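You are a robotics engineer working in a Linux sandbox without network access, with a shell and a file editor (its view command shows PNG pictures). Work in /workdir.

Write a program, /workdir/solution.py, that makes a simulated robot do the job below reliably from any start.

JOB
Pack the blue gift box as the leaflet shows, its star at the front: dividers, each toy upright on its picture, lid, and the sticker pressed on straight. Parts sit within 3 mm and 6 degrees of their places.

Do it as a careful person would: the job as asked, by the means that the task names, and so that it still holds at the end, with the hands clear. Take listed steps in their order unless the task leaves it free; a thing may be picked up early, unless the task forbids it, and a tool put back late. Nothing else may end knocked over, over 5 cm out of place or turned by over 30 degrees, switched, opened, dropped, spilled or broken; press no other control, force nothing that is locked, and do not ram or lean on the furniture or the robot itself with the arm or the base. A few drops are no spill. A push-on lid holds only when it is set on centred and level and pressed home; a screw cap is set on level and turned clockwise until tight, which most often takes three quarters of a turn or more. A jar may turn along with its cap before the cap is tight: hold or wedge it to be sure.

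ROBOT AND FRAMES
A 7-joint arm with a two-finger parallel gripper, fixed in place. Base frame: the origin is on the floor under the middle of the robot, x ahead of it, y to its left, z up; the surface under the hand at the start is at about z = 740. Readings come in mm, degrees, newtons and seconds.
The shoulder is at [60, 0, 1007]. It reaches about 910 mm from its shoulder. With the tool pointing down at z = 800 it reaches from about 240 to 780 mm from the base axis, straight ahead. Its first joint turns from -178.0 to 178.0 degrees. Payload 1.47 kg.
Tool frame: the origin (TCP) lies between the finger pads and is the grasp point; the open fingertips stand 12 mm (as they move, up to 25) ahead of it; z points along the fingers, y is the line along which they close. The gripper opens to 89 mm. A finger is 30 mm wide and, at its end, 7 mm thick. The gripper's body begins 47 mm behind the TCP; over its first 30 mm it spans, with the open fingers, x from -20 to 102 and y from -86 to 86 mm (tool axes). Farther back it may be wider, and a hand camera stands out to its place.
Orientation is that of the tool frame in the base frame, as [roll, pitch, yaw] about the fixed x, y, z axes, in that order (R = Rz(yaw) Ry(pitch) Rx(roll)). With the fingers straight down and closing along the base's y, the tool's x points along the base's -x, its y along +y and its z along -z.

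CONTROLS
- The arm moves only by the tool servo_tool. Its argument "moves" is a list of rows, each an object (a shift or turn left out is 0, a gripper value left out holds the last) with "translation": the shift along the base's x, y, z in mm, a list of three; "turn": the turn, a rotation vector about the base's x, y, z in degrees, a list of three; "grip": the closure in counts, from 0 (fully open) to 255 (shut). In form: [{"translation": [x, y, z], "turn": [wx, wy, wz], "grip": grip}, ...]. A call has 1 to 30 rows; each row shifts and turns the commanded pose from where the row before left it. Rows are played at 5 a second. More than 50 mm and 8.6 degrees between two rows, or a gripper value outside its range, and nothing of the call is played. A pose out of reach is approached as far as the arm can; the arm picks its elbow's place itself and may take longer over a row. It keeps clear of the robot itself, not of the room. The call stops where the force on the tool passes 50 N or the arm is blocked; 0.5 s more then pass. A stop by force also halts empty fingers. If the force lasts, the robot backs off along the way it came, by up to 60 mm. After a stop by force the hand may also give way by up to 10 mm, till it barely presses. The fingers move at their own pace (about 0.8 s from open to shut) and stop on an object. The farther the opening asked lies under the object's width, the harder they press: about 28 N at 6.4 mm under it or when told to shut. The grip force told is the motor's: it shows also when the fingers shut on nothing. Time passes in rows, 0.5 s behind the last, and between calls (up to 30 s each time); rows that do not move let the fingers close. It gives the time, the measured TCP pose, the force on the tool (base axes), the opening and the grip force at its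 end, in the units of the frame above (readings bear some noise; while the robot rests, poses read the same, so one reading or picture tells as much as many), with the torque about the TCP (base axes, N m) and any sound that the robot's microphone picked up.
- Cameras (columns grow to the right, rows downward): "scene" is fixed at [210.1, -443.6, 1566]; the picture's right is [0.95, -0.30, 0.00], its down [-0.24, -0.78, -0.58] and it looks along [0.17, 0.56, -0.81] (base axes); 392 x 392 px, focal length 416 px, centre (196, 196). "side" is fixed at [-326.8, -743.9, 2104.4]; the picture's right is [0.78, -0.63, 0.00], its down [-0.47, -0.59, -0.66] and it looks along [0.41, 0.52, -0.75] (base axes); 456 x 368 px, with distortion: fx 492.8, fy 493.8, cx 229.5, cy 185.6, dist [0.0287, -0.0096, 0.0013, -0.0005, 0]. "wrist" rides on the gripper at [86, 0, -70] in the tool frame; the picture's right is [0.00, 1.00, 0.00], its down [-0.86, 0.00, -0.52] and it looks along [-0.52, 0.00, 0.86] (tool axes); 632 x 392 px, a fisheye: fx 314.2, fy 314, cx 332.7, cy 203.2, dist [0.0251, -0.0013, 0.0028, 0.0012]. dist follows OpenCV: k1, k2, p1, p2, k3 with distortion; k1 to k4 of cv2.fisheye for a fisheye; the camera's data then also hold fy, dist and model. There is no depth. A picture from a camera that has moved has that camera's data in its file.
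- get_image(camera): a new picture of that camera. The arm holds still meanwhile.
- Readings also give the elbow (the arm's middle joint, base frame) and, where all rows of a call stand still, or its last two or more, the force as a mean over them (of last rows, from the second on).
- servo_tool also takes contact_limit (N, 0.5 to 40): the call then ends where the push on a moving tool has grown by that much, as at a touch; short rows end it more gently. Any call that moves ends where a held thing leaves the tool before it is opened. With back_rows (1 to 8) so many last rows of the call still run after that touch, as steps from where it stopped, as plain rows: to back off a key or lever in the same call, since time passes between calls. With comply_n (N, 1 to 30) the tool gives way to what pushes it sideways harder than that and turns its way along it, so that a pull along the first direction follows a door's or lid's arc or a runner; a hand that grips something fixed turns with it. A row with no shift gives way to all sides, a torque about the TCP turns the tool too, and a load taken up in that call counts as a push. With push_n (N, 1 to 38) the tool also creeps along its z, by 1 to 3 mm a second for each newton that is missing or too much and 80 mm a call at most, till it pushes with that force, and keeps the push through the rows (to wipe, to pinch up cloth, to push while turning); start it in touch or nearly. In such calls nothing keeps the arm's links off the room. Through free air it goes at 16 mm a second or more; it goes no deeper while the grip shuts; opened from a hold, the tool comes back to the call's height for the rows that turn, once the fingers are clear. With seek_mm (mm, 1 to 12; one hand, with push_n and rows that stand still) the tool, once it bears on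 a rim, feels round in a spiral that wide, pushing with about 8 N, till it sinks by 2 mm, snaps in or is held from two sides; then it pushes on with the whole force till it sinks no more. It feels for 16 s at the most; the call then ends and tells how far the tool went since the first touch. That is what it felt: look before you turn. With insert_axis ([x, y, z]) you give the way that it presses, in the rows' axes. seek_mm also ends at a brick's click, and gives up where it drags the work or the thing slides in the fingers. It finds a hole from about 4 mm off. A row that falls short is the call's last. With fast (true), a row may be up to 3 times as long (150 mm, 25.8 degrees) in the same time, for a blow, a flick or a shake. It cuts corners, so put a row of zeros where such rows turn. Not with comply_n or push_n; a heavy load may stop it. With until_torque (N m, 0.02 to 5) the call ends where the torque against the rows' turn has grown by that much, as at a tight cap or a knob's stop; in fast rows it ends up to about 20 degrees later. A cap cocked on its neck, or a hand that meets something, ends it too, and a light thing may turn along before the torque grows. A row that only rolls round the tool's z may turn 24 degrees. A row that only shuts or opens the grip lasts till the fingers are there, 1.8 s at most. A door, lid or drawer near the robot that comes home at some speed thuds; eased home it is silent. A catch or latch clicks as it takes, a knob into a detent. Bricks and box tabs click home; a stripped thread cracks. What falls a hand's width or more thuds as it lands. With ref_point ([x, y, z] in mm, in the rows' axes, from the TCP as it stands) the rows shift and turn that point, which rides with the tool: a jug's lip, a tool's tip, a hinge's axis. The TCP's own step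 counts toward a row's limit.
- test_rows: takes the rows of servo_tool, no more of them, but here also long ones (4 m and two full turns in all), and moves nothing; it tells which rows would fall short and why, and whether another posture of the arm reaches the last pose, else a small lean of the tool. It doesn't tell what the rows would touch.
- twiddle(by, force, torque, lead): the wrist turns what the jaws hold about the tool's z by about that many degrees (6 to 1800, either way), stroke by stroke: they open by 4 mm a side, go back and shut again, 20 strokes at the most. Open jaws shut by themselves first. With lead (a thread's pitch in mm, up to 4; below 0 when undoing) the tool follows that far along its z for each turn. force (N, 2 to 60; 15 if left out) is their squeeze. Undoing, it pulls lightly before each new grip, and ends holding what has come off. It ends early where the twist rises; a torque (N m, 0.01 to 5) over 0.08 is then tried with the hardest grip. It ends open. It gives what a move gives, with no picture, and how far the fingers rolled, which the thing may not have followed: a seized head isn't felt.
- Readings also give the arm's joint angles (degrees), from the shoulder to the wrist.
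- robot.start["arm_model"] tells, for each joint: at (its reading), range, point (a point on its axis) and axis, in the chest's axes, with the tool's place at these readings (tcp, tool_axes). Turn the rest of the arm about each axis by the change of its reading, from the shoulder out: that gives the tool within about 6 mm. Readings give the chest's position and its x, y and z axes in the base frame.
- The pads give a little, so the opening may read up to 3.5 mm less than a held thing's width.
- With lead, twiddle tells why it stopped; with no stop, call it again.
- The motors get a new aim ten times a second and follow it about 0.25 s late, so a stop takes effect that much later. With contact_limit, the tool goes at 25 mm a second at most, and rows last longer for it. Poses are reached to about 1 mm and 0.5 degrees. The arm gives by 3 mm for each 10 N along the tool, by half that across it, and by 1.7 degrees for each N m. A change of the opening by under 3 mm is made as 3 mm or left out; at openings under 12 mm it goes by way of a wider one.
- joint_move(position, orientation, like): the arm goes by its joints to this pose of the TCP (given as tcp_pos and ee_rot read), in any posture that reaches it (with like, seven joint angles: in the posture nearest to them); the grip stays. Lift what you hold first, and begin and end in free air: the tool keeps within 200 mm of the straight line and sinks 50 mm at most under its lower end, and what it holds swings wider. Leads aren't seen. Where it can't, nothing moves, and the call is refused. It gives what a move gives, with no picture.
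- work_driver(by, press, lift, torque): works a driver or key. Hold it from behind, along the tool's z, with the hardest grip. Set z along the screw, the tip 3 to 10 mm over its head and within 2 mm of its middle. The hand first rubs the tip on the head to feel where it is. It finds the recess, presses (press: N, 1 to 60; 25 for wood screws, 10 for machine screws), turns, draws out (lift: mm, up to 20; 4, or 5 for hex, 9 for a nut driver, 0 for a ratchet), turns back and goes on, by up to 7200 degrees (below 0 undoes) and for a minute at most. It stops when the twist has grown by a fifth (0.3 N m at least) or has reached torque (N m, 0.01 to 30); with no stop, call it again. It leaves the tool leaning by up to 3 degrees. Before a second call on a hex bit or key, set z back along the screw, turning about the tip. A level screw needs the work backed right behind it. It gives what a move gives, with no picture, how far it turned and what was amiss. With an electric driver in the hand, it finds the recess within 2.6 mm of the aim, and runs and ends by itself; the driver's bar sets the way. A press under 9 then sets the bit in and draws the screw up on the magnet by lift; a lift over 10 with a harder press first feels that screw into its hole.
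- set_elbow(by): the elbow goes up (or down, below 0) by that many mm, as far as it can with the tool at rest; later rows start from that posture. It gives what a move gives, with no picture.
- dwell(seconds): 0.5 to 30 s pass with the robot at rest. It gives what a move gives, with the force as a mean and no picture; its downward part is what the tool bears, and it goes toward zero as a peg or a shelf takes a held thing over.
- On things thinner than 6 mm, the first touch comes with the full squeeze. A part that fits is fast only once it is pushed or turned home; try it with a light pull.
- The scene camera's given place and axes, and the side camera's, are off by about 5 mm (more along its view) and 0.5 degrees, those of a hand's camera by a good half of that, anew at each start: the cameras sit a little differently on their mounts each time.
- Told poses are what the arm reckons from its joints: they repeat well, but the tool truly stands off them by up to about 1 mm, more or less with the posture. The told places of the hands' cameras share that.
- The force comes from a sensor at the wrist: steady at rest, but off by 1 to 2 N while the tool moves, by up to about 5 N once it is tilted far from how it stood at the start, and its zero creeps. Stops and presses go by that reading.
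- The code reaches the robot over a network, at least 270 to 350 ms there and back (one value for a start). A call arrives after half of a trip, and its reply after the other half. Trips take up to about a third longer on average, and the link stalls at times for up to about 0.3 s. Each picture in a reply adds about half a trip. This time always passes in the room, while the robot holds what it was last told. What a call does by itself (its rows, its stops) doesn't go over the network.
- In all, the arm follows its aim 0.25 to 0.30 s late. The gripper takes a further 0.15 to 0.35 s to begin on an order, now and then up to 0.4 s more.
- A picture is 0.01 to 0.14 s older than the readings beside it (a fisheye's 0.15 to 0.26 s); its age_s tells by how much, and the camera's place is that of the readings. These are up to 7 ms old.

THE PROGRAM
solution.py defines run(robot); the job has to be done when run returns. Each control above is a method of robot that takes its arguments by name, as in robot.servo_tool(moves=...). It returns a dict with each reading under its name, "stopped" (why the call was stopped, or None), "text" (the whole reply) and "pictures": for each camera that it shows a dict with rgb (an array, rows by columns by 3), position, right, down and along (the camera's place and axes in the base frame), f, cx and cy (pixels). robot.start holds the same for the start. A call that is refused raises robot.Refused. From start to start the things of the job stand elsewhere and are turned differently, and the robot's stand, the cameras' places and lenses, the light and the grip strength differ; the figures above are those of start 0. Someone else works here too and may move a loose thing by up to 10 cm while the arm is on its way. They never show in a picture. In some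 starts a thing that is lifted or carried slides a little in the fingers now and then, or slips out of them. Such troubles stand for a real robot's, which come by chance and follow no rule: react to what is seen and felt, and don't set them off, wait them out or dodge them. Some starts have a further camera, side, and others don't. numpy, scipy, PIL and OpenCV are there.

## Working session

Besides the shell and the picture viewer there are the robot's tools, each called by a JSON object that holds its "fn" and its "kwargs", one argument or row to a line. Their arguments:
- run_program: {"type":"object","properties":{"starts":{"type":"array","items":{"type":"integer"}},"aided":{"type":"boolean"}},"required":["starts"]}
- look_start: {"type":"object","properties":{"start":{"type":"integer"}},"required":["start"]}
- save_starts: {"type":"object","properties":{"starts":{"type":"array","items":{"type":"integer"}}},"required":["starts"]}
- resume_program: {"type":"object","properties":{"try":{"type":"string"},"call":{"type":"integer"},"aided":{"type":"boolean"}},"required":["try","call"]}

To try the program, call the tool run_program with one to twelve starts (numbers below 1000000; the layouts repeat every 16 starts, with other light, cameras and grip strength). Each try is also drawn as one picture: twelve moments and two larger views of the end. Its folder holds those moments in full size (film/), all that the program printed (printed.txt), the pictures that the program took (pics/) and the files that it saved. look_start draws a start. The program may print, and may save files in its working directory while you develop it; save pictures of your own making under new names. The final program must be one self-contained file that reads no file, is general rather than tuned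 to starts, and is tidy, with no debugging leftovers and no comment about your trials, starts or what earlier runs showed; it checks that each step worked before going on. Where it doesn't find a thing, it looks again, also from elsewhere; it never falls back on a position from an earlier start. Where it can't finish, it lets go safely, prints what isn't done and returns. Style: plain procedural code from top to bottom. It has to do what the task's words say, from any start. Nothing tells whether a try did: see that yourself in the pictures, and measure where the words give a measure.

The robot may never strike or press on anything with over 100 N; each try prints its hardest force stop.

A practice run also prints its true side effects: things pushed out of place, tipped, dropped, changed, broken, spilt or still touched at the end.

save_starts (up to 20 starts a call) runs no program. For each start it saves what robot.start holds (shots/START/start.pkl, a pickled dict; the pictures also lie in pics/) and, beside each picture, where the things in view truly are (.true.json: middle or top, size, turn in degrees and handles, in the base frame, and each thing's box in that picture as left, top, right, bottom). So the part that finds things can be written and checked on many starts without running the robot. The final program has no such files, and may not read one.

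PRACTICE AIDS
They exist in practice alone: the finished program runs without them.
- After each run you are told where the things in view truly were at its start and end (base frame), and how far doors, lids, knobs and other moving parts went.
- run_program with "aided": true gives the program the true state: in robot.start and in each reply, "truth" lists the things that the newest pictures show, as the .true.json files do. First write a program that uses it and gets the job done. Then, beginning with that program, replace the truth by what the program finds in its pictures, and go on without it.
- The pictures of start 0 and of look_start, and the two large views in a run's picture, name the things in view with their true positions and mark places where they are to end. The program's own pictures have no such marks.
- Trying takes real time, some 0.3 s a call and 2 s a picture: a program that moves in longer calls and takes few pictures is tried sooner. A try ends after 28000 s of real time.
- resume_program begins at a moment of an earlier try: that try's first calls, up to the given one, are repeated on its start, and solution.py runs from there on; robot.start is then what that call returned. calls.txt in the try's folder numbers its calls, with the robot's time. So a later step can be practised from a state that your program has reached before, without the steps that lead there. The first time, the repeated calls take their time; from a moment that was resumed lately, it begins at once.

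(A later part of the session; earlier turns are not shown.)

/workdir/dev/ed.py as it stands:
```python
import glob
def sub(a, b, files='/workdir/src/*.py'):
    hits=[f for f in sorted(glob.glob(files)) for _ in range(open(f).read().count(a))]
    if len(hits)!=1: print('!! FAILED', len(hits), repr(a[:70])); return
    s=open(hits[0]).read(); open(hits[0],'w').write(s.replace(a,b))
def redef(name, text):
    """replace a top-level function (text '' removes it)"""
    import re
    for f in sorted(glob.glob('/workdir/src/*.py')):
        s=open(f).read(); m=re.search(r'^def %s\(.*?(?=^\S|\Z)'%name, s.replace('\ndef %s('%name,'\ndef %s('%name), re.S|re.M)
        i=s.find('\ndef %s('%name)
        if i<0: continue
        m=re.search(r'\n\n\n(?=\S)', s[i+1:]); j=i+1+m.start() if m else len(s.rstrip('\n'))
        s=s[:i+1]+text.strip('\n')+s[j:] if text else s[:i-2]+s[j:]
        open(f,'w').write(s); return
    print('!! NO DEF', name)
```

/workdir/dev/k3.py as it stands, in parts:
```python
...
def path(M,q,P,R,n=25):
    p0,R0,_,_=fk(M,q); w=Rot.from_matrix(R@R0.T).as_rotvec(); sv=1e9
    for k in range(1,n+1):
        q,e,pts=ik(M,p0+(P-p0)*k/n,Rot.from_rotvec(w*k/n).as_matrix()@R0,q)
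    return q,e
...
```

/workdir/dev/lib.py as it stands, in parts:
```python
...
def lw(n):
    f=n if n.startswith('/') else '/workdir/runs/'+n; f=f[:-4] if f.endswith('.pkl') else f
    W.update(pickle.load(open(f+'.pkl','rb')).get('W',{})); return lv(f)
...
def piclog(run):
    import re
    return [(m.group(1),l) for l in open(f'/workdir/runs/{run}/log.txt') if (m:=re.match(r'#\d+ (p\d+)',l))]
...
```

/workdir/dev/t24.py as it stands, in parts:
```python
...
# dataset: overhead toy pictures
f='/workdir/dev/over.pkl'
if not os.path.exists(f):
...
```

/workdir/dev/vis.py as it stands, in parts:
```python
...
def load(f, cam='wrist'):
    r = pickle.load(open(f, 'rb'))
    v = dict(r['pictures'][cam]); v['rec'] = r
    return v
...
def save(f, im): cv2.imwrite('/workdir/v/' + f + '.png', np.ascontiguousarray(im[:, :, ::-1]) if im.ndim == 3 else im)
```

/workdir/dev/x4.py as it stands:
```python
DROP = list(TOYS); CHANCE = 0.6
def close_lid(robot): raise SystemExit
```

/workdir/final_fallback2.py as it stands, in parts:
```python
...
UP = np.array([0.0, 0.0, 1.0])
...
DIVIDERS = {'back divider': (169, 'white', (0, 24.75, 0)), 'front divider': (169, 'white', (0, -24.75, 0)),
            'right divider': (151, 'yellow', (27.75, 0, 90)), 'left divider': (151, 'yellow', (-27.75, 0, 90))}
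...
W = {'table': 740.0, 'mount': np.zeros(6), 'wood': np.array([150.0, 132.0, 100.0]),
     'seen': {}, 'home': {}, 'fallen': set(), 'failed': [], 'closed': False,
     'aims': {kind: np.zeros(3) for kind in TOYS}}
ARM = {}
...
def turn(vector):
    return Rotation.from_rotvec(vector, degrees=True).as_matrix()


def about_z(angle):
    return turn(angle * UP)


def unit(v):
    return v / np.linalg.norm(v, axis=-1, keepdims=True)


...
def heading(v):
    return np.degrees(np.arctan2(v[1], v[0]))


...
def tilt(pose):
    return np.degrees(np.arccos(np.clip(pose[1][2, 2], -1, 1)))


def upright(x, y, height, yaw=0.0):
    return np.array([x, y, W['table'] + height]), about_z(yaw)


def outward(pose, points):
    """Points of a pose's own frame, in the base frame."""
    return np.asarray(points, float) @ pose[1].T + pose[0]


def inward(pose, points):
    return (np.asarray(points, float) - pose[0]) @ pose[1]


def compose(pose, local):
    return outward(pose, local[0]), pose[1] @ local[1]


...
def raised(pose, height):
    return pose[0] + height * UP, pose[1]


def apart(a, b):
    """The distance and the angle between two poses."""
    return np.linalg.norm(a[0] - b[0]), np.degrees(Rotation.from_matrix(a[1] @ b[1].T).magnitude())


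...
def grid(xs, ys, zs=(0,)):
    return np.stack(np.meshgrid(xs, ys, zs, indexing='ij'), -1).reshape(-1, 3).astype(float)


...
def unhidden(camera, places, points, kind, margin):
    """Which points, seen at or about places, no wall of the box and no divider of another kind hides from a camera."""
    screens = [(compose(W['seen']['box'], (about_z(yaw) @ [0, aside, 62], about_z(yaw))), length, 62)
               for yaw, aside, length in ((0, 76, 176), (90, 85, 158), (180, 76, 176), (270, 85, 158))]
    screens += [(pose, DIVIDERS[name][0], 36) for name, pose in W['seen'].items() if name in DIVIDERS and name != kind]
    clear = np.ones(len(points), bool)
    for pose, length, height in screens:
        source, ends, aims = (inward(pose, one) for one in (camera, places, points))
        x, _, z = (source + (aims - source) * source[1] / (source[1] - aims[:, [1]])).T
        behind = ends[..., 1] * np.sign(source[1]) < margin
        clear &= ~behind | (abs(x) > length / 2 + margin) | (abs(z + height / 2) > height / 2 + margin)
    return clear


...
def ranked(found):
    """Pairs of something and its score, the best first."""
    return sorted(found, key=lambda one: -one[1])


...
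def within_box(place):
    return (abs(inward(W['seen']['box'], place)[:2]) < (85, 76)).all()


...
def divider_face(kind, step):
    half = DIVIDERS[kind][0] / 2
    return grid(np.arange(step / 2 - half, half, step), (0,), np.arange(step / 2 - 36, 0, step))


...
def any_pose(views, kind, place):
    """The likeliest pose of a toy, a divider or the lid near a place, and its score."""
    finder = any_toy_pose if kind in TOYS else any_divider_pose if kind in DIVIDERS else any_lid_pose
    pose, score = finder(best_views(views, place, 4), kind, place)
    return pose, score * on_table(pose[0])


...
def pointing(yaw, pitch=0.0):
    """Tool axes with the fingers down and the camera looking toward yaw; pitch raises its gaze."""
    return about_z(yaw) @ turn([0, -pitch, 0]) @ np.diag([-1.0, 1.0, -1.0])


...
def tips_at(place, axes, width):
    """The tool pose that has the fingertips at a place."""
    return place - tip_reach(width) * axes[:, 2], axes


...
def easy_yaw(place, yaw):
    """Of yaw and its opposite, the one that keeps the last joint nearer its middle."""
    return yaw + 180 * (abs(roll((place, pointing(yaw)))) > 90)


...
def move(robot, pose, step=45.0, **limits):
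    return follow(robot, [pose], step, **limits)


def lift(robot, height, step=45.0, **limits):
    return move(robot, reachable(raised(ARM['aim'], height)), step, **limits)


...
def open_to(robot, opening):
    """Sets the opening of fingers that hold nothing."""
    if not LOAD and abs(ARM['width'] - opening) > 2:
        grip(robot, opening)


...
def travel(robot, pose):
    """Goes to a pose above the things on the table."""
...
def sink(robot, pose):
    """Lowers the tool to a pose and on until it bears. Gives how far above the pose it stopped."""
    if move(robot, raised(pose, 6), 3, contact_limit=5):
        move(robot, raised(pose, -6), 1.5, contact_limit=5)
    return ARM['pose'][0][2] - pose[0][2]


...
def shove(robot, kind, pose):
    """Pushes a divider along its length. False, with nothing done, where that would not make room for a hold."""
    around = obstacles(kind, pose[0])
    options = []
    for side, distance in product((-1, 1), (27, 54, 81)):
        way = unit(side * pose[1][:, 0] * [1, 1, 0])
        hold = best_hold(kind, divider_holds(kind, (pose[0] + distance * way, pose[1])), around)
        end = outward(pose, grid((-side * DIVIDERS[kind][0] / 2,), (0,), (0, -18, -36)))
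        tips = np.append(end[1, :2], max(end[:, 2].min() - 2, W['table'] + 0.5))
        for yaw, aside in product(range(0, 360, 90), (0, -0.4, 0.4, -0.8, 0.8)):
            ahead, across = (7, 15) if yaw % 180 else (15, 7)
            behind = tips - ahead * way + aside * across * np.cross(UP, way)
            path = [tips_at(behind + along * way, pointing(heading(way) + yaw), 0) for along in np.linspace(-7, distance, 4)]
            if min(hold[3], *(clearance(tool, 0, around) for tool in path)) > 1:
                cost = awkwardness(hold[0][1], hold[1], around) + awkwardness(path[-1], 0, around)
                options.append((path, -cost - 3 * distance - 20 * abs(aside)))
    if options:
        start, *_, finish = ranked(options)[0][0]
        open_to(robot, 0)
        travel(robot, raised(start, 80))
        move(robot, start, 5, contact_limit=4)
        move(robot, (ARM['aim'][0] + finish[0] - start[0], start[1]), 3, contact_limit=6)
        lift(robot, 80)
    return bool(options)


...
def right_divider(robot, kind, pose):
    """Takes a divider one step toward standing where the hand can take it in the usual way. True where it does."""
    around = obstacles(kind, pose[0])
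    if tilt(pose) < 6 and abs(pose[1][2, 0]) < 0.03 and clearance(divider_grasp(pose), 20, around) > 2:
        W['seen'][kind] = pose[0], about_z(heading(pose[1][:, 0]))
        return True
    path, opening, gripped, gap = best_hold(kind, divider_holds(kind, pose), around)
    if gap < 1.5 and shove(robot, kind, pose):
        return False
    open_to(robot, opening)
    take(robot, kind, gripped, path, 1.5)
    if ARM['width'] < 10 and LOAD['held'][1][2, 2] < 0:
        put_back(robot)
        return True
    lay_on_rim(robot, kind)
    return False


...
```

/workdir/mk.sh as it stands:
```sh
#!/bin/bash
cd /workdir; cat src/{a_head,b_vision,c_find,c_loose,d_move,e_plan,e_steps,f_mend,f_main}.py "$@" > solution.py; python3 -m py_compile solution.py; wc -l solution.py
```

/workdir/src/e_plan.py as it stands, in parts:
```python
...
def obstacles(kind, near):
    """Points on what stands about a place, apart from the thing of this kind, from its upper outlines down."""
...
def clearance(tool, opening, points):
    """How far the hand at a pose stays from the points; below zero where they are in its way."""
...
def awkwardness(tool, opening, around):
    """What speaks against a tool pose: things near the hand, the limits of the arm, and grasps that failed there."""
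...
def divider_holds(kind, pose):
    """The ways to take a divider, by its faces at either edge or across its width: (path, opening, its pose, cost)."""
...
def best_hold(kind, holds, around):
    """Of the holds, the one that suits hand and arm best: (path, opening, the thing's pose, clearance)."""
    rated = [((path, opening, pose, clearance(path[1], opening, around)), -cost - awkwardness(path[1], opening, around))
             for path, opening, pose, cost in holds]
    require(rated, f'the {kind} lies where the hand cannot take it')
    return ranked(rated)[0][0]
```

```bash
cd /workdir && cat dev/t34.py dev/t44.py; ls -d runs/046*; cat runs/046_start258*/printed.txt | tail -30
```

```text
from t32 import *
def groups(prefix):
    for d in sorted(glob.glob(f'/workdir/runs/{prefix}_start*')):
        run=d.split('/')[-1]; pics=[]; n=0
        for l in open(d+'/log.txt'):
            m=re.match(r'#\d+ (p\d+) (\S+)',l)
            if m: pics.append((m[1],m[2]))
            m=re.match(r'\s+any_pose (\w+ divider) \[(.*?)\]',l)
            if m and len(pics)>=4 and all('views_about' in p[1] for p in pics[-4:]):
                yield run,m[1],[p[0] for p in pics[-4:]],'far' if 'outlooks' in pics[-1][1] else 'near'; pics=[]
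if __name__=='__main__':
  C=list(groups(sys.argv[1])); par=int(sys.argv[2]); seen=set()
  for i,(run,kind,ps,how) in enumerate(C):
    V=[lw(f'{run}/{p}') for p in ps[-1:]]; t=fallen(V,kind)
    if t is None: continue
    key=(run,tuple(t['centre']),how)
    if key in seen: continue
    V=[lw(f'{run}/{p}') for p in ps]; near=np.mean([eye(v)[0] for v in V],0)*[1,1,0]+[0,0,760]
    if np.linalg.norm((near-t['centre'])[:2])>90: continue
    seen.add(key)
    if len(seen)%2!=par: continue
    P,s=any_pose(V,kind,near); e=np.linalg.norm(outward(P,(0,0,-18))-t['centre'])
    print(run[-3:],ps[0],how,kind[:5],'box' if within_box(np.array(t['centre'])) else '   ',f"d {np.linalg.norm((near-t['centre'])[:2]):.0f} z {t['centre'][2]-740:.0f} e {e:.0f} tilt {tilt(P):.0f}/{t['tilt']} s {s:.2f} fill {face_share([without_lookalikes(v,kind) for v in V],kind,P):.2f}",'<<<'*int(e>4 or abs(tilt(P)-t['tilt'])>8),flush=True)
from t32 import *
import re
run='046_start258'; L=[(int(l[1:].split()[0]),p) for p,l in piclog(run)]; ps=[p for c,p in L if c<=141][-4:]
V=[lw(f'{run}/{p}') for p in ps]; kind='back divider'; P,s=any_pose(V,kind,np.array([88,672,760.])); print(P[0],tilt(P),s,fallen(V,kind))
O=[]
for v in V:
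    im=v['raw'].copy(); q=project(v,outward(P,grid((-84.5,84.5),(0,),(0,-36))))[[0,1,3,2]]; im=cv2.resize(im,None,fx=2,fy=2); cv2.polylines(im,[np.int32(q*2+1)],True,(255,0,0),1); O.append(im[130:650,330:1000])
mont(O,2)
runs/046_start258
runs/046_start259
runs/046_start260
runs/046_start261
runs/046_start262
runs/046_start263
DROP early back divider
T 59 the back divider slipped out of the fingers
S 97 back divider  z7 t111 e1 t106
 H c-9 o46 lean15 z0.3
  shove 97 False
T 103 the fingers met something at the back divider
S 141 back divider  z5 t74 e4 t90
T 141 the back divider lies where the hand cannot take it
S 180 back divider  z5 t74 e4 t90
T 180 the back divider lies where the hand cannot take it
S 219 back divider  z5 t74 e4 t90
T 219 the back divider lies where the hand cannot take it
S 258 back divider  z5 t74 e4 t90
T 258 the back divider lies where the hand cannot take it
Not done: dividers, toys, lid, sticker, because the back divider lies where the hand cannot take it.
cpu 146 pics 65
```

```bash
cd /workdir && cp -r src src_bak5 && cd dev && cat > /tmp/e1.py <<'EOF'
import sys; sys.path.insert(0,'/workdir/dev')
from ed import *
sub('''    """Which points, seen at or about places, no wall of the box and no divider of another kind hides from a camera."""
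    screens = [(compose(W['seen']['box'], (about_z(yaw) @ [0, aside, 62], about_z(yaw))), length, 62)
               for yaw, aside, length in ((0, 76, 176), (90, 85, 158), (180, 76, 176), (270, 85, 158))]
''','''    """Which points, seen at or about places, no wall and no divider of another kind hides from a camera."""
    screens = [(compose(W['seen'][name], (about_z(yaw) @ [0, aside, height], about_z(yaw))), 2 * half + 6, height)
               for name, x, y, height in (('box', 85, 76, 62), ('lid', 90, 81, 22)) if name in W['seen']
               for yaw, half, aside in ((0, x, y), (90, y, x), (180, x, y), (270, y, x))]
''')
EOF
python3 /tmp/e1.py; cat t32.py; python3 t44.py
```

```text
from lib import *
for f in ('d_move','e_plan','e_steps','f_mend'): exec(compile(open(f'/workdir/src/{f}.py').read(),f,'exec'))
import re
def cases(prefix,n=3):
    """first outlook + first close-up of each search"""
    for d in sorted(glob.glob(f'/workdir/runs/{prefix}_start*')):
        run=d.split('/')[-1]; L=open(d+'/log.txt').read().split('\n'); pics=[]
        for l in L:
            m=re.match(r'#\d+ (p\d+) (\S+)',l)
            if m: pics.append((m[1],m[2]))
            m=re.match(r'\s+any_pose (\w+ divider) \[(.*?)\]',l)
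            if m and len(pics)>=n and all('views_about<outlooks' in p[1] for p in pics[-n:]):
                yield run,m[1],[p[0] for p in pics[-n:]]; pics=[]
def fallen(V,kind):
    nm=('long' if DIVIDERS[kind][0]>160 else 'short')+' divider'
    T=[t for v in V for t in v['rec']['truth'] if t['name']==nm]
    others=[outward(p,(0,0,-18)) for k,p in W['seen'].items() if k in DIVIDERS and k!=kind]
    T=[t for t in T if all(np.linalg.norm(t['centre']-o)>9 for o in others)]
    return T[0] if T else None
if __name__=='__main__':
  C=list(cases(sys.argv[1],int(sys.argv[2]))); par=int(sys.argv[3])
  for i,(run,kind,ps) in enumerate(C):
    if i%2!=par: continue
    V=[lw(f'{run}/{p}') for p in ps]; t=fallen(V,kind)
    if t is None: print(run,ps[0],'not in view'); continue
    near=W['seen'][kind][0]; t0=time.time(); P,s=any_pose(V,kind,near)
    e=np.linalg.norm(outward(P,(0,0,-18))-t['centre'])
    print(run[-3:],ps[0],kind[:5],'box' if within_box(np.array(t['centre'])) else '   ',f"d {np.linalg.norm((near-t['centre'])[:2]):.0f} z {t['centre'][2]-740:.0f} e {e:.0f} tilt {tilt(P):.0f}/{t['tilt']} s {s:.2f} fill {face_share([without_lookalikes(v,kind) for v in V],kind,P):.2f}", f'{time.time()-t0:.0f}s','<<<'*int(e>4 or abs(tilt(P)-t['tilt'])>8),flush=True)
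[101.78 683.28 739.49] 97.74944675974896 0.7348125547813615 {'name': 'long divider', 'centre': [88.0, 672.0, 741.0], 'size': [169.0, 3.0, 36.0], 'yaw': -48.0, 'tilt': 90, 'foot_top_z': [740.0, 743.0]}
```

```bash
cd /workdir/dev && cat > t45.py <<'EOF'
from t32 import *
run='046_start258'; L=[(int(l[1:].split()[0]),p) for p,l in piclog(run)]; ps=[p for c,p in L if c<=141][-4:]
V=[lw(f'{run}/{p}') for p in ps]; kind='back divider'; P,s=any_pose(V,kind,np.array([88,672,760.])); print(P[0],tilt(P),s)
W['failed']=[]
around=obstacles(kind,P[0]); h=best_hold(kind,divider_holds(kind,P),around); print(h[1],h[3],tilt(h[0][1]),inward(P,h[0][1][0]))
import matplotlib; matplotlib.use('Agg')
EOF
python3 t45.py 2>&1 | tail -3; (python3 t34.py 046 0 > /tmp/a.txt & python3 t34.py 046 1 > /tmp/b.txt; wait; cat /tmp/a.txt /tmp/b.txt | sort)
```

```text
  File "e_plan", line 145, in best_hold
  File "a_head", line 84, in require
lib.Trouble: the back divider lies where the hand cannot take it
258 p017 far back      d 32 z 6 e 4 tilt 125/106 s 0.88 fill 0.93 <<<
258 p021 near back      d 16 z 6 e 1 tilt 111/106 s 0.85 fill 0.88 
258 p027 far back      d 12 z 1 e 1 tilt 99/90 s 0.86 fill 0.93 <<<
258 p031 near back      d 14 z 1 e 1 tilt 98/90 s 0.85 fill 0.92 <<<
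259 p022 far front     d 20 z 12 e 1 tilt 128/126 s 0.91 fill 0.93 
259 p026 near front     d 16 z 12 e 1 tilt 128/126 s 0.90 fill 0.93 
259 p032 far front     d 3 z 11 e 1 tilt 124/121 s 0.92 fill 0.93 
259 p036 near front     d 16 z 11 e 1 tilt 124/121 s 0.89 fill 0.93 
259 p041 far front box d 14 z 63 e 2 tilt 89/90 s 0.89 fill 0.92 
259 p045 near front box d 18 z 63 e 2 tilt 87/90 s 0.84 fill 0.90 
259 p051 far front box d 20 z 63 e 2 tilt 89/90 s 0.88 fill 0.92 
259 p055 near front box d 17 z 63 e 2 tilt 89/90 s 0.87 fill 0.91 
259 p061 far front box d 25 z 63 e 1 tilt 89/90 s 0.87 fill 0.91 
259 p065 near front box d 18 z 63 e 1 tilt 89/90 s 0.85 fill 0.90 
259 p080 far front box d 17 z 63 e 1 tilt 89/90 s 0.89 fill 0.92 
259 p084 near front box d 17 z 63 e 1 tilt 89/90 s 0.87 fill 0.91 
259 p096 far right box d 7 z 63 e 2 tilt 91/90 s 0.90 fill 0.94 
259 p100 near right box d 19 z 63 e 1 tilt 91/90 s 0.88 fill 0.93 
259 p107 far right     d 24 z 16 e 1 tilt 92/90 s 0.92 fill 0.95 
259 p111 near right     d 17 z 16 e 1 tilt 91/90 s 0.86 fill 0.95 
259 p116 far right box d 18 z 63 e 2 tilt 89/90 s 0.92 fill 0.95 
259 p120 near right box d 17 z 63 e 2 tilt 89/90 s 0.91 fill 0.94 
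259 p130 far left      d 14 z 23 e 2 tilt 1/0 s 0.71 fill 0.81 
259 p134 near left      d 1 z 23 e 1 tilt 0/0 s 0.70 fill 0.83 
259 p141 far left      d 14 z 11 e 2 tilt 98/96 s 0.92 fill 0.94 
259 p145 near left      d 19 z 11 e 1 tilt 97/96 s 0.88 fill 0.93 
259 p150 far left  box d 19 z 63 e 2 tilt 90/90 s 0.91 fill 0.94 
259 p154 near left  box d 19 z 63 e 1 tilt 90/90 s 0.89 fill 0.93 
260 p019 far front     d 45 z 49 e 1 tilt 83/83 s 0.90 fill 0.93 
260 p023 near front     d 18 z 49 e 1 tilt 83/83 s 0.87 fill 0.93 
260 p029 far front     d 22 z 42 e 1 tilt 96/95 s 0.91 fill 0.94 
260 p033 near front     d 17 z 42 e 1 tilt 96/95 s 0.88 fill 0.94 
260 p038 far front box d 18 z 63 e 1 tilt 90/90 s 0.91 fill 0.93 
260 p042 near front box d 18 z 63 e 1 tilt 90/90 s 0.89 fill 0.93 
260 p061 far left  box d 16 z 42 e 1 tilt 91/90 s 0.89 fill 0.93 
260 p065 near left  box d 18 z 42 e 1 tilt 90/90 s 0.88 fill 0.93 
260 p070 far left  box d 19 z 63 e 1 tilt 90/90 s 0.90 fill 0.94 
260 p074 near left  box d 18 z 63 e 1 tilt 91/90 s 0.88 fill 0.93 
261 p016 far back      d 10 z 18 e 2 tilt 15/15 s 0.73 fill 0.79 
261 p020 near back      d 5 z 18 e 1 tilt 15/15 s 0.78 fill 0.81 
262 p021 far front     d 42 z 13 e 1 tilt 133/133 s 0.92 fill 0.94 
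262 p025 near front     d 13 z 13 e 1 tilt 133/133 s 0.91 fill 0.94 
262 p030 far front box d 16 z 63 e 2 tilt 90/90 s 0.89 fill 0.93 
262 p034 near front box d 17 z 63 e 1 tilt 90/90 s 0.89 fill 0.92 
262 p040 far front box d 22 z 63 e 1 tilt 90/90 s 0.88 fill 0.92 
262 p044 near front box d 17 z 63 e 1 tilt 90/90 s 0.88 fill 0.92 
262 p050 far front box d 23 z 63 e 1 tilt 90/90 s 0.85 fill 0.90 
262 p054 near front box d 17 z 63 e 1 tilt 90/90 s 0.86 fill 0.91 
262 p060 far front box d 23 z 63 e 1 tilt 90/90 s 0.84 fill 0.89 
262 p064 near front box d 18 z 63 e 1 tilt 90/90 s 0.85 fill 0.90 
262 p069 far front box d 18 z 63 e 1 tilt 89/90 s 0.88 fill 0.92 
262 p073 near front box d 17 z 63 e 1 tilt 89/90 s 0.88 fill 0.92 
263 p024 far right box d 12 z 63 e 2 tilt 91/90 s 0.90 fill 0.94 
263 p028 near right box d 18 z 63 e 1 tilt 91/90 s 0.89 fill 0.93 
263 p043 far left  box d 35 z 53 e 1 tilt 21/22 s 0.83 fill 0.86 
263 p047 near left  box d 7 z 53 e 1 tilt 21/22 s 0.83 fill 0.86 
```

```bash
cd /workdir/dev && cat > /tmp/e1.py <<'EOF'
import sys; sys.path.insert(0,'/workdir/dev')
from ed import *
sub('''    around = obstacles(kind, pose[0])
    if tilt(pose) < 6 and abs(pose[1][2, 0]) < 0.03''','''    around, middle = obstacles(kind, pose[0]), outward(pose, (0, 0, -18))
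    if middle[2] < W['table'] + 3:
        flat = about_z(heading(pose[1][:, 0])) @ turn([90 * np.sign(pose[1][2, 1]), 0, 0])
        pose = upright(*middle[:2], 1.5)[0] + 18 * flat[:, 2], flat
    if tilt(pose) < 6 and abs(pose[1][2, 0]) < 0.03''')
EOF
python3 /tmp/e1.py; cat > t45.py <<'EOF'
from t32 import *
run='046_start258'; L=[(int(l[1:].split()[0]),p) for p,l in piclog(run)]; ps=[p for c,p in L if c<=141][-4:]
V=[lw(f'{run}/{p}') for p in ps]; kind='back divider'; P,s=any_pose(V,kind,np.array([88,672,760.])); print(P[0],tilt(P),s)
W['failed']=[]
pose=P;middle=outward(pose,(0,0,-18))
flat = about_z(heading(pose[1][:, 0])) @ turn([90 * np.sign(pose[1][2, 1]), 0, 0])
pose = upright(*middle[:2], 1.5)[0] + 18 * flat[:, 2], flat
print(apart(pose,P)); P=pose
around=obstacles(kind,P[0]); h=best_hold(kind,divider_holds(kind,P),around); print(h[1],h[3],tilt(h[0][1]),inward(P,h[0][1][0]))
for side in (-1,1):
  for d in (27,54,81,108):
    way=unit(side*pose[1][:,0]*[1,1,0]); h=best_hold(kind, divider_holds(kind, (pose[0] + d * way, pose[1])), around); print(side,d,h[3],awkwardness(h[0][1],h[1],around))
im=np.full((800,800,3),255,np.uint8)
def px(p): q=inward((P[0],about_z(heading(P[1][:,0]))),p); return tuple(np.int32(400+2*q[:2]))
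for p in around: cv2.circle(im,px(p),2,(0,0,int(255-3*(p[2]-740))),-1)
for p in outward(P,divider_face(kind,3)): cv2.circle(im,px(p),1,(255,0,0),-1)
save('t',im)
EOF
python3 t45.py 2>&1 | tail -12; python3 t44.py >/dev/null; cp ../v/t.png ../v/t2.png; python3 t45.py > /dev/null
```

```text
[101.78 683.28 739.49] 97.74944675974896 0.7348125547813615
(np.float64(1.5154126009197533), np.float64(7.7524305481080855))
46 -8.988668418356344 165.0 [-68.53  25.4  -18.  ]
-1 27 -0.492098331281305 259.9852898940757
-1 54 -1.5015581948349528 336.69262185338516
-1 81 -2.584891528168278 421.2810378045139
-1 108 -3.6682248615016455 505.59237460341035
1 27 -9.192857419218402 985.1253247495812
1 54 3.1766789565007265 89.74252566211649
1 81 21.339795231767965 1.2292370494423077
1 108 23.1272245799101 1.2260668082361101
```

View /workdir/v/t2.png

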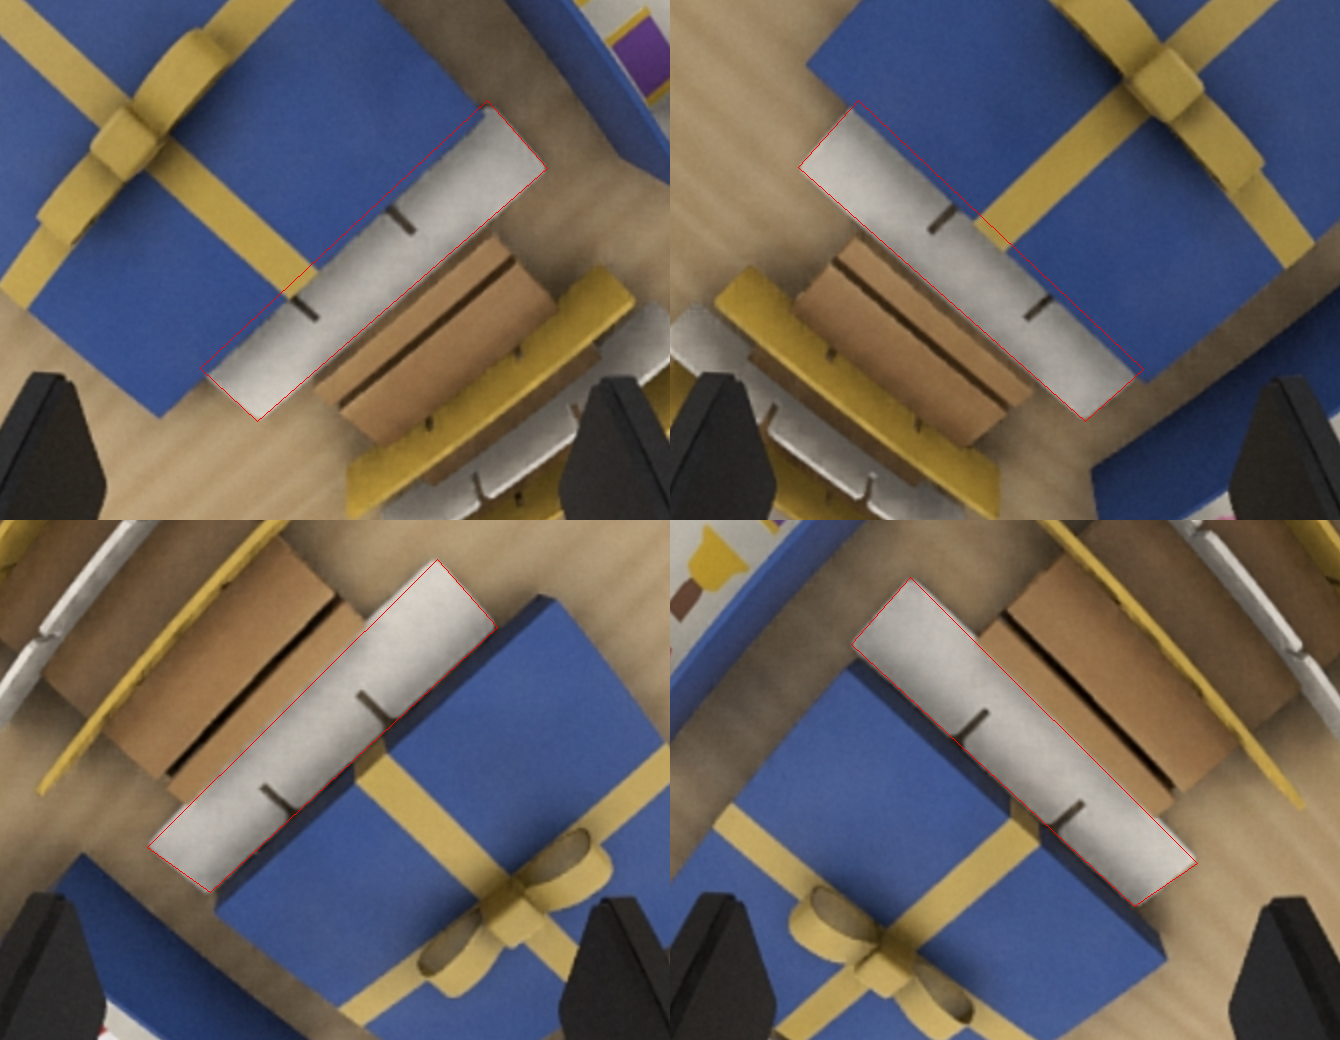

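```bash
cd /workdir/dev && head -30 x3.py; head -20 x1.py; cat k1.py; grep -n "^#1[0-4][0-9] " ../runs/046_start258/log.txt | head -20; head -3 ../runs/046_start258/calls.txt
```

```text
def run(robot):
    note(robot.start)
    spot = np.array([470.0, -350.0, 740.0])
    for opening, yaw, lean, pitch in [(20, 0, 0, 0)] + [(20, 0, a, 0) for a in (-25, -35, -45, -55, -63)] + [(46, 0, a, 0) for a in (-20, -35, -50)] + [(40, -90, 0, a) for a in (-35, -45, -55)] + [(40, 90, 0, a) for a in (45, 55, 65, 72)]:
        open_to(robot, opening)
        y = easy_yaw(spot, yaw) if lean else yaw
        axes = pointing(y, pitch)
        if lean:
            axes = turn([-lean, 0, 0]) @ axes
        travel(robot, tips_at(spot + 150 * UP, pointing(y), opening))
        move(robot, tips_at(spot + 110 * UP, axes, opening))
        move(robot, tips_at(spot + 70 * UP, axes, opening))
        r0 = robot.dwell(seconds=0.5)
        move(robot, tips_at(spot - 5 * UP, axes, opening), 2, contact_limit=4)
        h = outward(ARM['pose'], (0, 0, tip_reach(opening)))[2] - 740
        r1 = robot.servo_tool(moves=[{'translation': [0, 0, -0.5]}] * 4 + [{}] * 3)
        F = np.subtract(r1['contact_force'], r0['contact_force']); T = np.subtract(r1['wrist_torque'], r0['wrist_torque'])
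        print(opening, lean, pitch, 'z', ARM['pose'][1][:, 2].round(2).tolist(), 'h %.1f' % h, 'F', F, 'arm', np.array([-T[1], T[0]]) / F[2] * 1000, 'q', [int(a) for a in r1['joint angles']])
        note(r1)
        lift(robot, 90)
        move(robot, tips_at(spot + 150 * UP, pointing(y), opening))


def run(robot):
    note(robot.start)
    study_table(robot)
    print('table', round(W['table'], 2), W['mount'])
    persist(robot, close_lid)
    persist(robot, lay_sticker)
    persist(robot, press_sticker)
exec(open('/workdir/common_x.py').read())
M = pickle.load(open('/workdir/shots/0/start.pkl', 'rb'))['arm_model']
print(fk(M, [45, 43, -7, 84, 6, 52, -53])[:2])
for th in (30, 45, 55, 65):
  for (p, h) in (([590, -114, 816], -6), ([458, -120, 816], 15), ([420, 110, 808], 1), ([383, 213, 808], 2)):
    for side in (1, -1):
        R = pinch(h, th, side); P = np.array(p) - 24 * R[:, 2]
        q, e, pts = ik(M, P, R, [azi(P), 0, 0, 130, 0, -20, -90 * side])
        print(th, p, side, q.round(), round(e, 1), pts[3].round(), pts[5].round())
141:#109 p025 locate<fit_divider 
147:#114 p026 locate<find_box<recover 
151:#117 p027 views_about<outlooks<search 
154:#120 p028 views_about<outlooks<search 
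157:#123 p029 views_about<outlooks<search 
160:#126 p030 views_about<outlooks<search 
168:#129 p031 views_about<search<recover 
172:#133 p032 views_about<search<recover 
176:#137 p033 views_about<search<recover 
180:#141 p034 views_about<search<recover 
189:#148 p035 locate<fit_divider 
1 2.5 s joint_move
2 4.4 s servo_tool
3 4.7 s get_image
```

```bash
cd /workdir && cat > dev/mkres.py <<'EOF'
import sys,pickle,base64,zlib
r=pickle.load(open(f'/workdir/runs/{sys.argv[1]}/{sys.argv[2]}.pkl','rb'))
b=base64.b64encode(zlib.compress(pickle.dumps(r['W']))).decode()
open('/workdir/dev/res.py','w').write(f'''
def study_table(robot):
    import base64, zlib, pickle
    W.update(pickle.loads(zlib.decompress(base64.b64decode("{b}"))))
    W['survey'] = []
''')
print(r['call'], r['W']['fallen'])
EOF
python3 dev/mkres.py 046_start258 p026; echo "def pack_toy(robot, kind): raise SystemExit" > dev/stop_toys.py; ./mk.sh dev/res.py dev/stop_toys.py dev/dbg.py
```

```text
114 {'back divider'}
1944 solution.py
```

{"fn": "resume_program", "kwargs": {
  "try": "046_start258",
  "call": 114,
  "aided": true
}}

```text
start 258: the program ran to its end; ended at 865 s after 269 calls; force stops 0; side effects: none; picture: runs/047_start258/film.png
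truly, at the start (base frame, mm): toy gift box middle [251.0, 545.0, 771.0], turned -51.0 degrees; long divider middle [14.0, 604.0, 763.0], turned -48.0 degrees; short divider middle [-11.0, 582.0, 763.0], turned -48.0 degrees; long divider middle [65.0, 650.0, 763.0], turned -48.0 degrees; short divider middle [39.0, 627.0, 763.0], turned -48.0 degrees; wooden skittle middle [481.0, 356.0, 766.0], turned 91.0 degrees; wooden tree middle [306.0, 380.0, 766.0], turned -129.0 degrees; wooden rocket middle [424.0, 163.0, 766.0], turned -35.0 degrees; wooden bell middle [421.0, 558.0, 766.0], turned -173.0 degrees; wooden lighthouse middle [311.0, 671.0, 766.0], turned -41.0 degrees; wooden toadstool middle [479.0, 261.0, 766.0], turned 160.0 degrees; wooden drum middle [376.0, 477.0, 763.0], turned -106.0 degrees; wooden cupcake middle [340.0, 301.0, 766.0], turned 135.0 degrees; wooden tower middle [510.0, 153.0, 766.0], turned 159.0 degrees; ribboned lid middle [153.0, 749.0, 762.0], turned -48.0 degrees; gift sticker middle [517.0, 441.0, 816.0], turned -75.0 degrees
truly, at the end (base frame, mm): toy gift box middle [251.0, 545.0, 771.0], turned -51.0 degrees; long divider middle [14.0, 604.0, 763.0], turned -48.0 degrees; short divider middle [-11.0, 582.0, 763.0], turned -48.0 degrees; long divider middle [87.0, 672.0, 741.0], turned -48.0 degrees; short divider middle [39.0, 627.0, 763.0], turned -48.0 degrees; wooden skittle middle [481.0, 356.0, 766.0], turned 91.0 degrees; wooden tree middle [306.0, 380.0, 766.0], turned -129.0 degrees; wooden rocket middle [424.0, 163.0, 766.0], turned -35.0 degrees; wooden bell middle [421.0, 558.0, 766.0], turned -173.0 degrees; wooden lighthouse middle [311.0, 671.0, 766.0], turned -41.0 degrees; wooden toadstool middle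 [479.0, 261.0, 766.0], turned 160.0 degrees; wooden drum middle [376.0, 477.0, 763.0], turned -106.0 degrees; wooden cupcake middle [340.0, 301.0, 766.0], turned 135.0 degrees; wooden tower middle [510.0, 153.0, 766.0], turned 159.0 degrees; ribboned lid middle [156.0, 751.0, 762.0], turned -48.0 degrees; gift sticker middle [517.0, 441.0, 816.0], turned -75.0 degrees
S 36 back divider  z2 t96 e1 t90
 H c-9 o46 lean15 z-0.0
  shove 36 False
T 42 the fingers met something at the back divider
S 80 back divider  z2 t97 e1 t90
 H c-9 o46 lean15 z-0.0
  shove 80 False
T 86 the fingers met something at the back divider
S 126 back divider  z2 t100 e1 t90
 H c-9 o46 lean30 z-0.0
  shove 126 False
T 132 the fingers met something at the back divider
S 170 back divider  z2 t97 e1 t90
 H c-9 o46 lean15 z-0.0
  shove 170 False
T 176 the fingers met something at the back divider
S 214 back divider  z2 t97 e1 t90
 H c-9 o46 lean15 z-0.0
  shove 214 False
T 220 the fingers met something at the back divider
S 260 back divider  z2 t97 e1 t90
 H c-10 o46 lean30 z-0.0
  shove 260 False
T 266 the fingers met something at the back divider
Not done: dividers, toys, lid, sticker, because the fingers met something at the back divider.
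cpu 151 pics 60
```

```bash
cd /workdir/dev && cat >> t45.py <<'EOF'
for side in (-1,1):
    distance=81
    way = unit(side * pose[1][:, 0] * [1, 1, 0])
    end = outward(pose, grid((-side * DIVIDERS[kind][0] / 2,), (0,), (0, -18, -36)))
    tips = np.append(end[1, :2], max(end[:, 2].min() - 2, W['table'] + 0.5))
    for yaw, aside in product(range(0, 360, 90), (0, -0.4, 0.4, -0.8, 0.8)):
        ahead, across = (7, 15) if yaw % 180 else (15, 7)
        behind = tips - ahead * way + aside * across * np.cross(UP, way)
        path = [tips_at(behind + along * way, pointing(heading(way) + yaw), 0) for along in np.linspace(-7, distance, 4)]
        print(side,yaw,aside,[round(float(clearance(t,0,around)),1) for t in path])
EOF
python3 t45.py 2>&1 | tail -40
```

```text
-1 0 0 [7.0, 7.1, 4.7, 4.6]
-1 0 -0.4 [9.8, 9.9, 1.9, 1.8]
-1 0 0.4 [4.2, 4.3, 4.4, 4.5]
-1 0 -0.8 [12.6, 12.7, -0.5, -0.5]
-1 0 0.8 [1.4, 1.5, 1.6, 1.7]
-1 90 0 [3.5, 3.6, 1.2, 1.1]
-1 90 -0.4 [9.5, 9.6, -2.7, -4.9]
-1 90 0.4 [-2.5, -2.4, -2.3, -2.2]
-1 90 -0.8 [15.5, 10.2, -2.7, -6.0]
-1 90 0.8 [-2.7, -4.3, -6.4, -3.0]
-1 180 0 [7.0, 7.1, 4.7, 4.6]
-1 180 -0.4 [9.8, 9.9, 1.9, 1.8]
-1 180 0.4 [4.2, 4.3, 4.4, 4.5]
-1 180 -0.8 [12.6, 12.7, -0.5, -0.5]
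-1 180 0.8 [1.4, 1.5, 1.6, 1.7]
-1 270 0 [3.5, 3.6, 1.2, 1.1]
-1 270 -0.4 [9.5, 9.6, -2.7, -4.9]
-1 270 0.4 [-2.5, -2.4, -2.3, -2.2]
-1 270 -0.8 [15.5, 10.2, -2.7, -6.0]
-1 270 0.8 [-2.7, -4.3, -6.4, -3.0]
1 0 0 [-12.5, 7.5, 4.4, 4.5]
1 0 -0.4 [-12.4, 4.7, 4.7, 4.6]
1 0 0.4 [-12.7, 9.9, 1.6, 1.7]
1 0 -0.8 [-12.2, 1.9, 1.9, 1.8]
1 0 0.8 [-12.8, 9.9, -0.5, -0.5]
1 90 0 [-13.5, 4.0, 0.9, 1.0]
1 90 -0.4 [-13.5, -2.0, -2.0, -2.1]
1 90 0.4 [-13.5, 9.2, -3.7, -5.0]
1 90 -0.8 [-13.3, -2.7, -4.7, -6.0]
1 90 0.8 [-13.5, 9.1, -3.7, -5.0]
1 180 0 [-12.5, 7.5, 4.4, 4.5]
1 180 -0.4 [-12.4, 4.7, 4.7, 4.6]
1 180 0.4 [-12.7, 10.3, 1.6, 1.7]
1 180 -0.8 [-12.2, 1.9, 1.9, 1.8]
1 180 0.8 [-12.8, 13.1, -0.5, -0.5]
1 270 0 [-13.5, 4.0, 0.9, 1.0]
1 270 -0.4 [-13.5, -2.0, -2.0, -2.1]
1 270 0.4 [-13.5, 9.2, -3.7, -5.0]
1 270 -0.8 [-13.3, -2.7, -4.7, -6.0]
1 270 0.8 [-13.5, 9.1, -3.7, -5.0]
```

View /workdir/v/t.png

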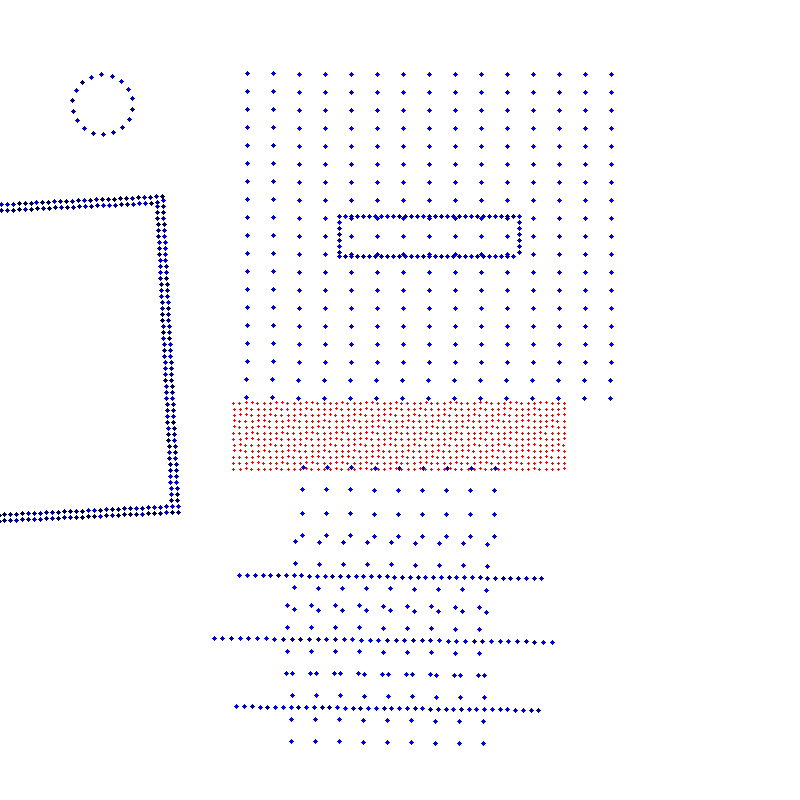

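```bash
cd /workdir && cat > /tmp/e1.py <<'EOF'
import sys; sys.path.insert(0,'/workdir/dev')
from ed import *
redef('shove','''
def drag(robot, kind, pose):
    """Drags a lying divider lengthwise under the fingertips. False, with nothing done, where that makes no room for a hold."""
    around, way = obstacles(kind, pose[0]), unit(pose[1][:, 0] * [1, 1, 0])
    middle = outward(pose, (0, 0, -18))

    def in_the_way(distance):
        return (abs((around - middle - distance * way) @ pose[1]) < (DIVIDERS[kind][0] / 2, 30, 12)).all(1).sum()

    options = []
    for distance in (-81, -54, -27, 27, 54, 81):
        path, opening, _, gap = best_hold(kind, divider_holds(kind, (pose[0] + distance * way, pose[1])), around)
        tools = [tips_at(middle + along * way, pointing(easy_yaw(middle, heading(way))), 0) for along in (0, distance)]
        if in_the_way(distance) <= in_the_way(0) and min(gap, *(clearance(tool, 0, around) for tool in tools)) > 1:
            options.append((tools, -awkwardness(path[1], opening, around) - abs(distance)))
    if options:
        start, finish = ranked(options)[0][0]
        open_to(robot, 0)
        travel(robot, raised(start, 80))
        move(robot, raised(start, 25))
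        sink(robot, start)
        move(robot, (ARM['aim'][0] + finish[0] - start[0], start[1]), 3, push_n=4)
        lift(robot, 80)
    return bool(options)
''')
sub("if gap < 1.5 and shove(robot, kind, pose):","if gap < 1.5 and abs(tilt(pose) - 90) < 40 and not within_box(middle) and drag(robot, kind, pose):")
sub("'shove'","'drag'",'/workdir/dev/dbg.py') if 0 else None
EOF
python3 /tmp/e1.py; sed -i "s/'shove'/'drag'/g" dev/dbg.py; ./mk.sh dev/res.py dev/stop_toys.py dev/dbg.py
```

```text
1943 solution.py
```

{"fn": "resume_program", "kwargs": {
  "try": "046_start258",
  "call": 114,
  "aided": true
}}

```text
start 258: the program ran to its end; ended at 936 s after 323 calls; force stops 0; side effects: none; picture: runs/048_start258/film.png
truly, at the start (base frame, mm): toy gift box middle [251.0, 545.0, 771.0], turned -51.0 degrees; long divider middle [14.0, 604.0, 763.0], turned -48.0 degrees; short divider middle [-11.0, 582.0, 763.0], turned -48.0 degrees; long divider middle [65.0, 650.0, 763.0], turned -48.0 degrees; short divider middle [39.0, 627.0, 763.0], turned -48.0 degrees; wooden skittle middle [481.0, 356.0, 766.0], turned 91.0 degrees; wooden tree middle [306.0, 380.0, 766.0], turned -129.0 degrees; wooden rocket middle [424.0, 163.0, 766.0], turned -35.0 degrees; wooden bell middle [421.0, 558.0, 766.0], turned -173.0 degrees; wooden lighthouse middle [311.0, 671.0, 766.0], turned -41.0 degrees; wooden toadstool middle [479.0, 261.0, 766.0], turned 160.0 degrees; wooden drum middle [376.0, 477.0, 763.0], turned -106.0 degrees; wooden cupcake middle [340.0, 301.0, 766.0], turned 135.0 degrees; wooden tower middle [510.0, 153.0, 766.0], turned 159.0 degrees; ribboned lid middle [153.0, 749.0, 762.0], turned -48.0 degrees; gift sticker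 middle [517.0, 441.0, 816.0], turned -75.0 degrees
truly, at the end (base frame, mm): toy gift box middle [254.0, 551.0, 771.0], turned -51.0 degrees; long divider middle [235.0, 536.0, 762.0], turned -51.0 degrees; short divider middle [272.0, 530.0, 762.0], turned -141.0 degrees; long divider middle [274.0, 566.0, 762.0], turned -51.0 degrees; short divider middle [237.0, 573.0, 762.0], turned -141.0 degrees; wooden skittle middle [481.0, 356.0, 766.0], turned 91.0 degrees; wooden tree middle [306.0, 380.0, 766.0], turned -129.0 degrees; wooden rocket middle [424.0, 163.0, 766.0], turned -35.0 degrees; wooden bell middle [421.0, 558.0, 766.0], turned -173.0 degrees; wooden lighthouse middle [311.0, 671.0, 766.0], turned -41.0 degrees; wooden toadstool middle [479.0, 261.0, 766.0], turned 160.0 degrees; wooden drum middle [376.0, 477.0, 763.0], turned -106.0 degrees; wooden cupcake middle [340.0, 301.0, 766.0], turned 135.0 degrees; wooden tower middle [510.0, 153.0, 766.0], turned 159.0 degrees; ribboned lid middle [156.0, 753.0, 762.0], turned -48.0 degrees; gift sticker middle [517.0, 441.0, 816.0], turned -75.0 degrees
S 36 back divider  z2 t96 e1 t90
 H c-9 o46 lean15 z-0.0
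  drag 36 True
S 77 back divider  z4 t93 e3 t90
 H c11 o46 lean28 z-0.0
T 84 the fingers missed the back divider
S 124 back divider  z2 t94 e1 t90
 H c14 o46 lean30 z-0.0
  lay_on_rim 133 
S 171 back divider box z64 t90 e1 t90
 H c12 o26 lean47 z-1.0
  put_back 180 
cpu 95 pics 52
```

```bash
cd /workdir && python3 - <<'EOF'
import sys; sys.path.insert(0,'/workdir/dev')
from ed import *
sub("if middle[2] < W['table'] + 3:","if middle[2] < W['table'] + 5:")
EOF
./mk.sh dev/drop.py dev/x4.py dev/dbg.py
```

```text
1970 solution.py
```

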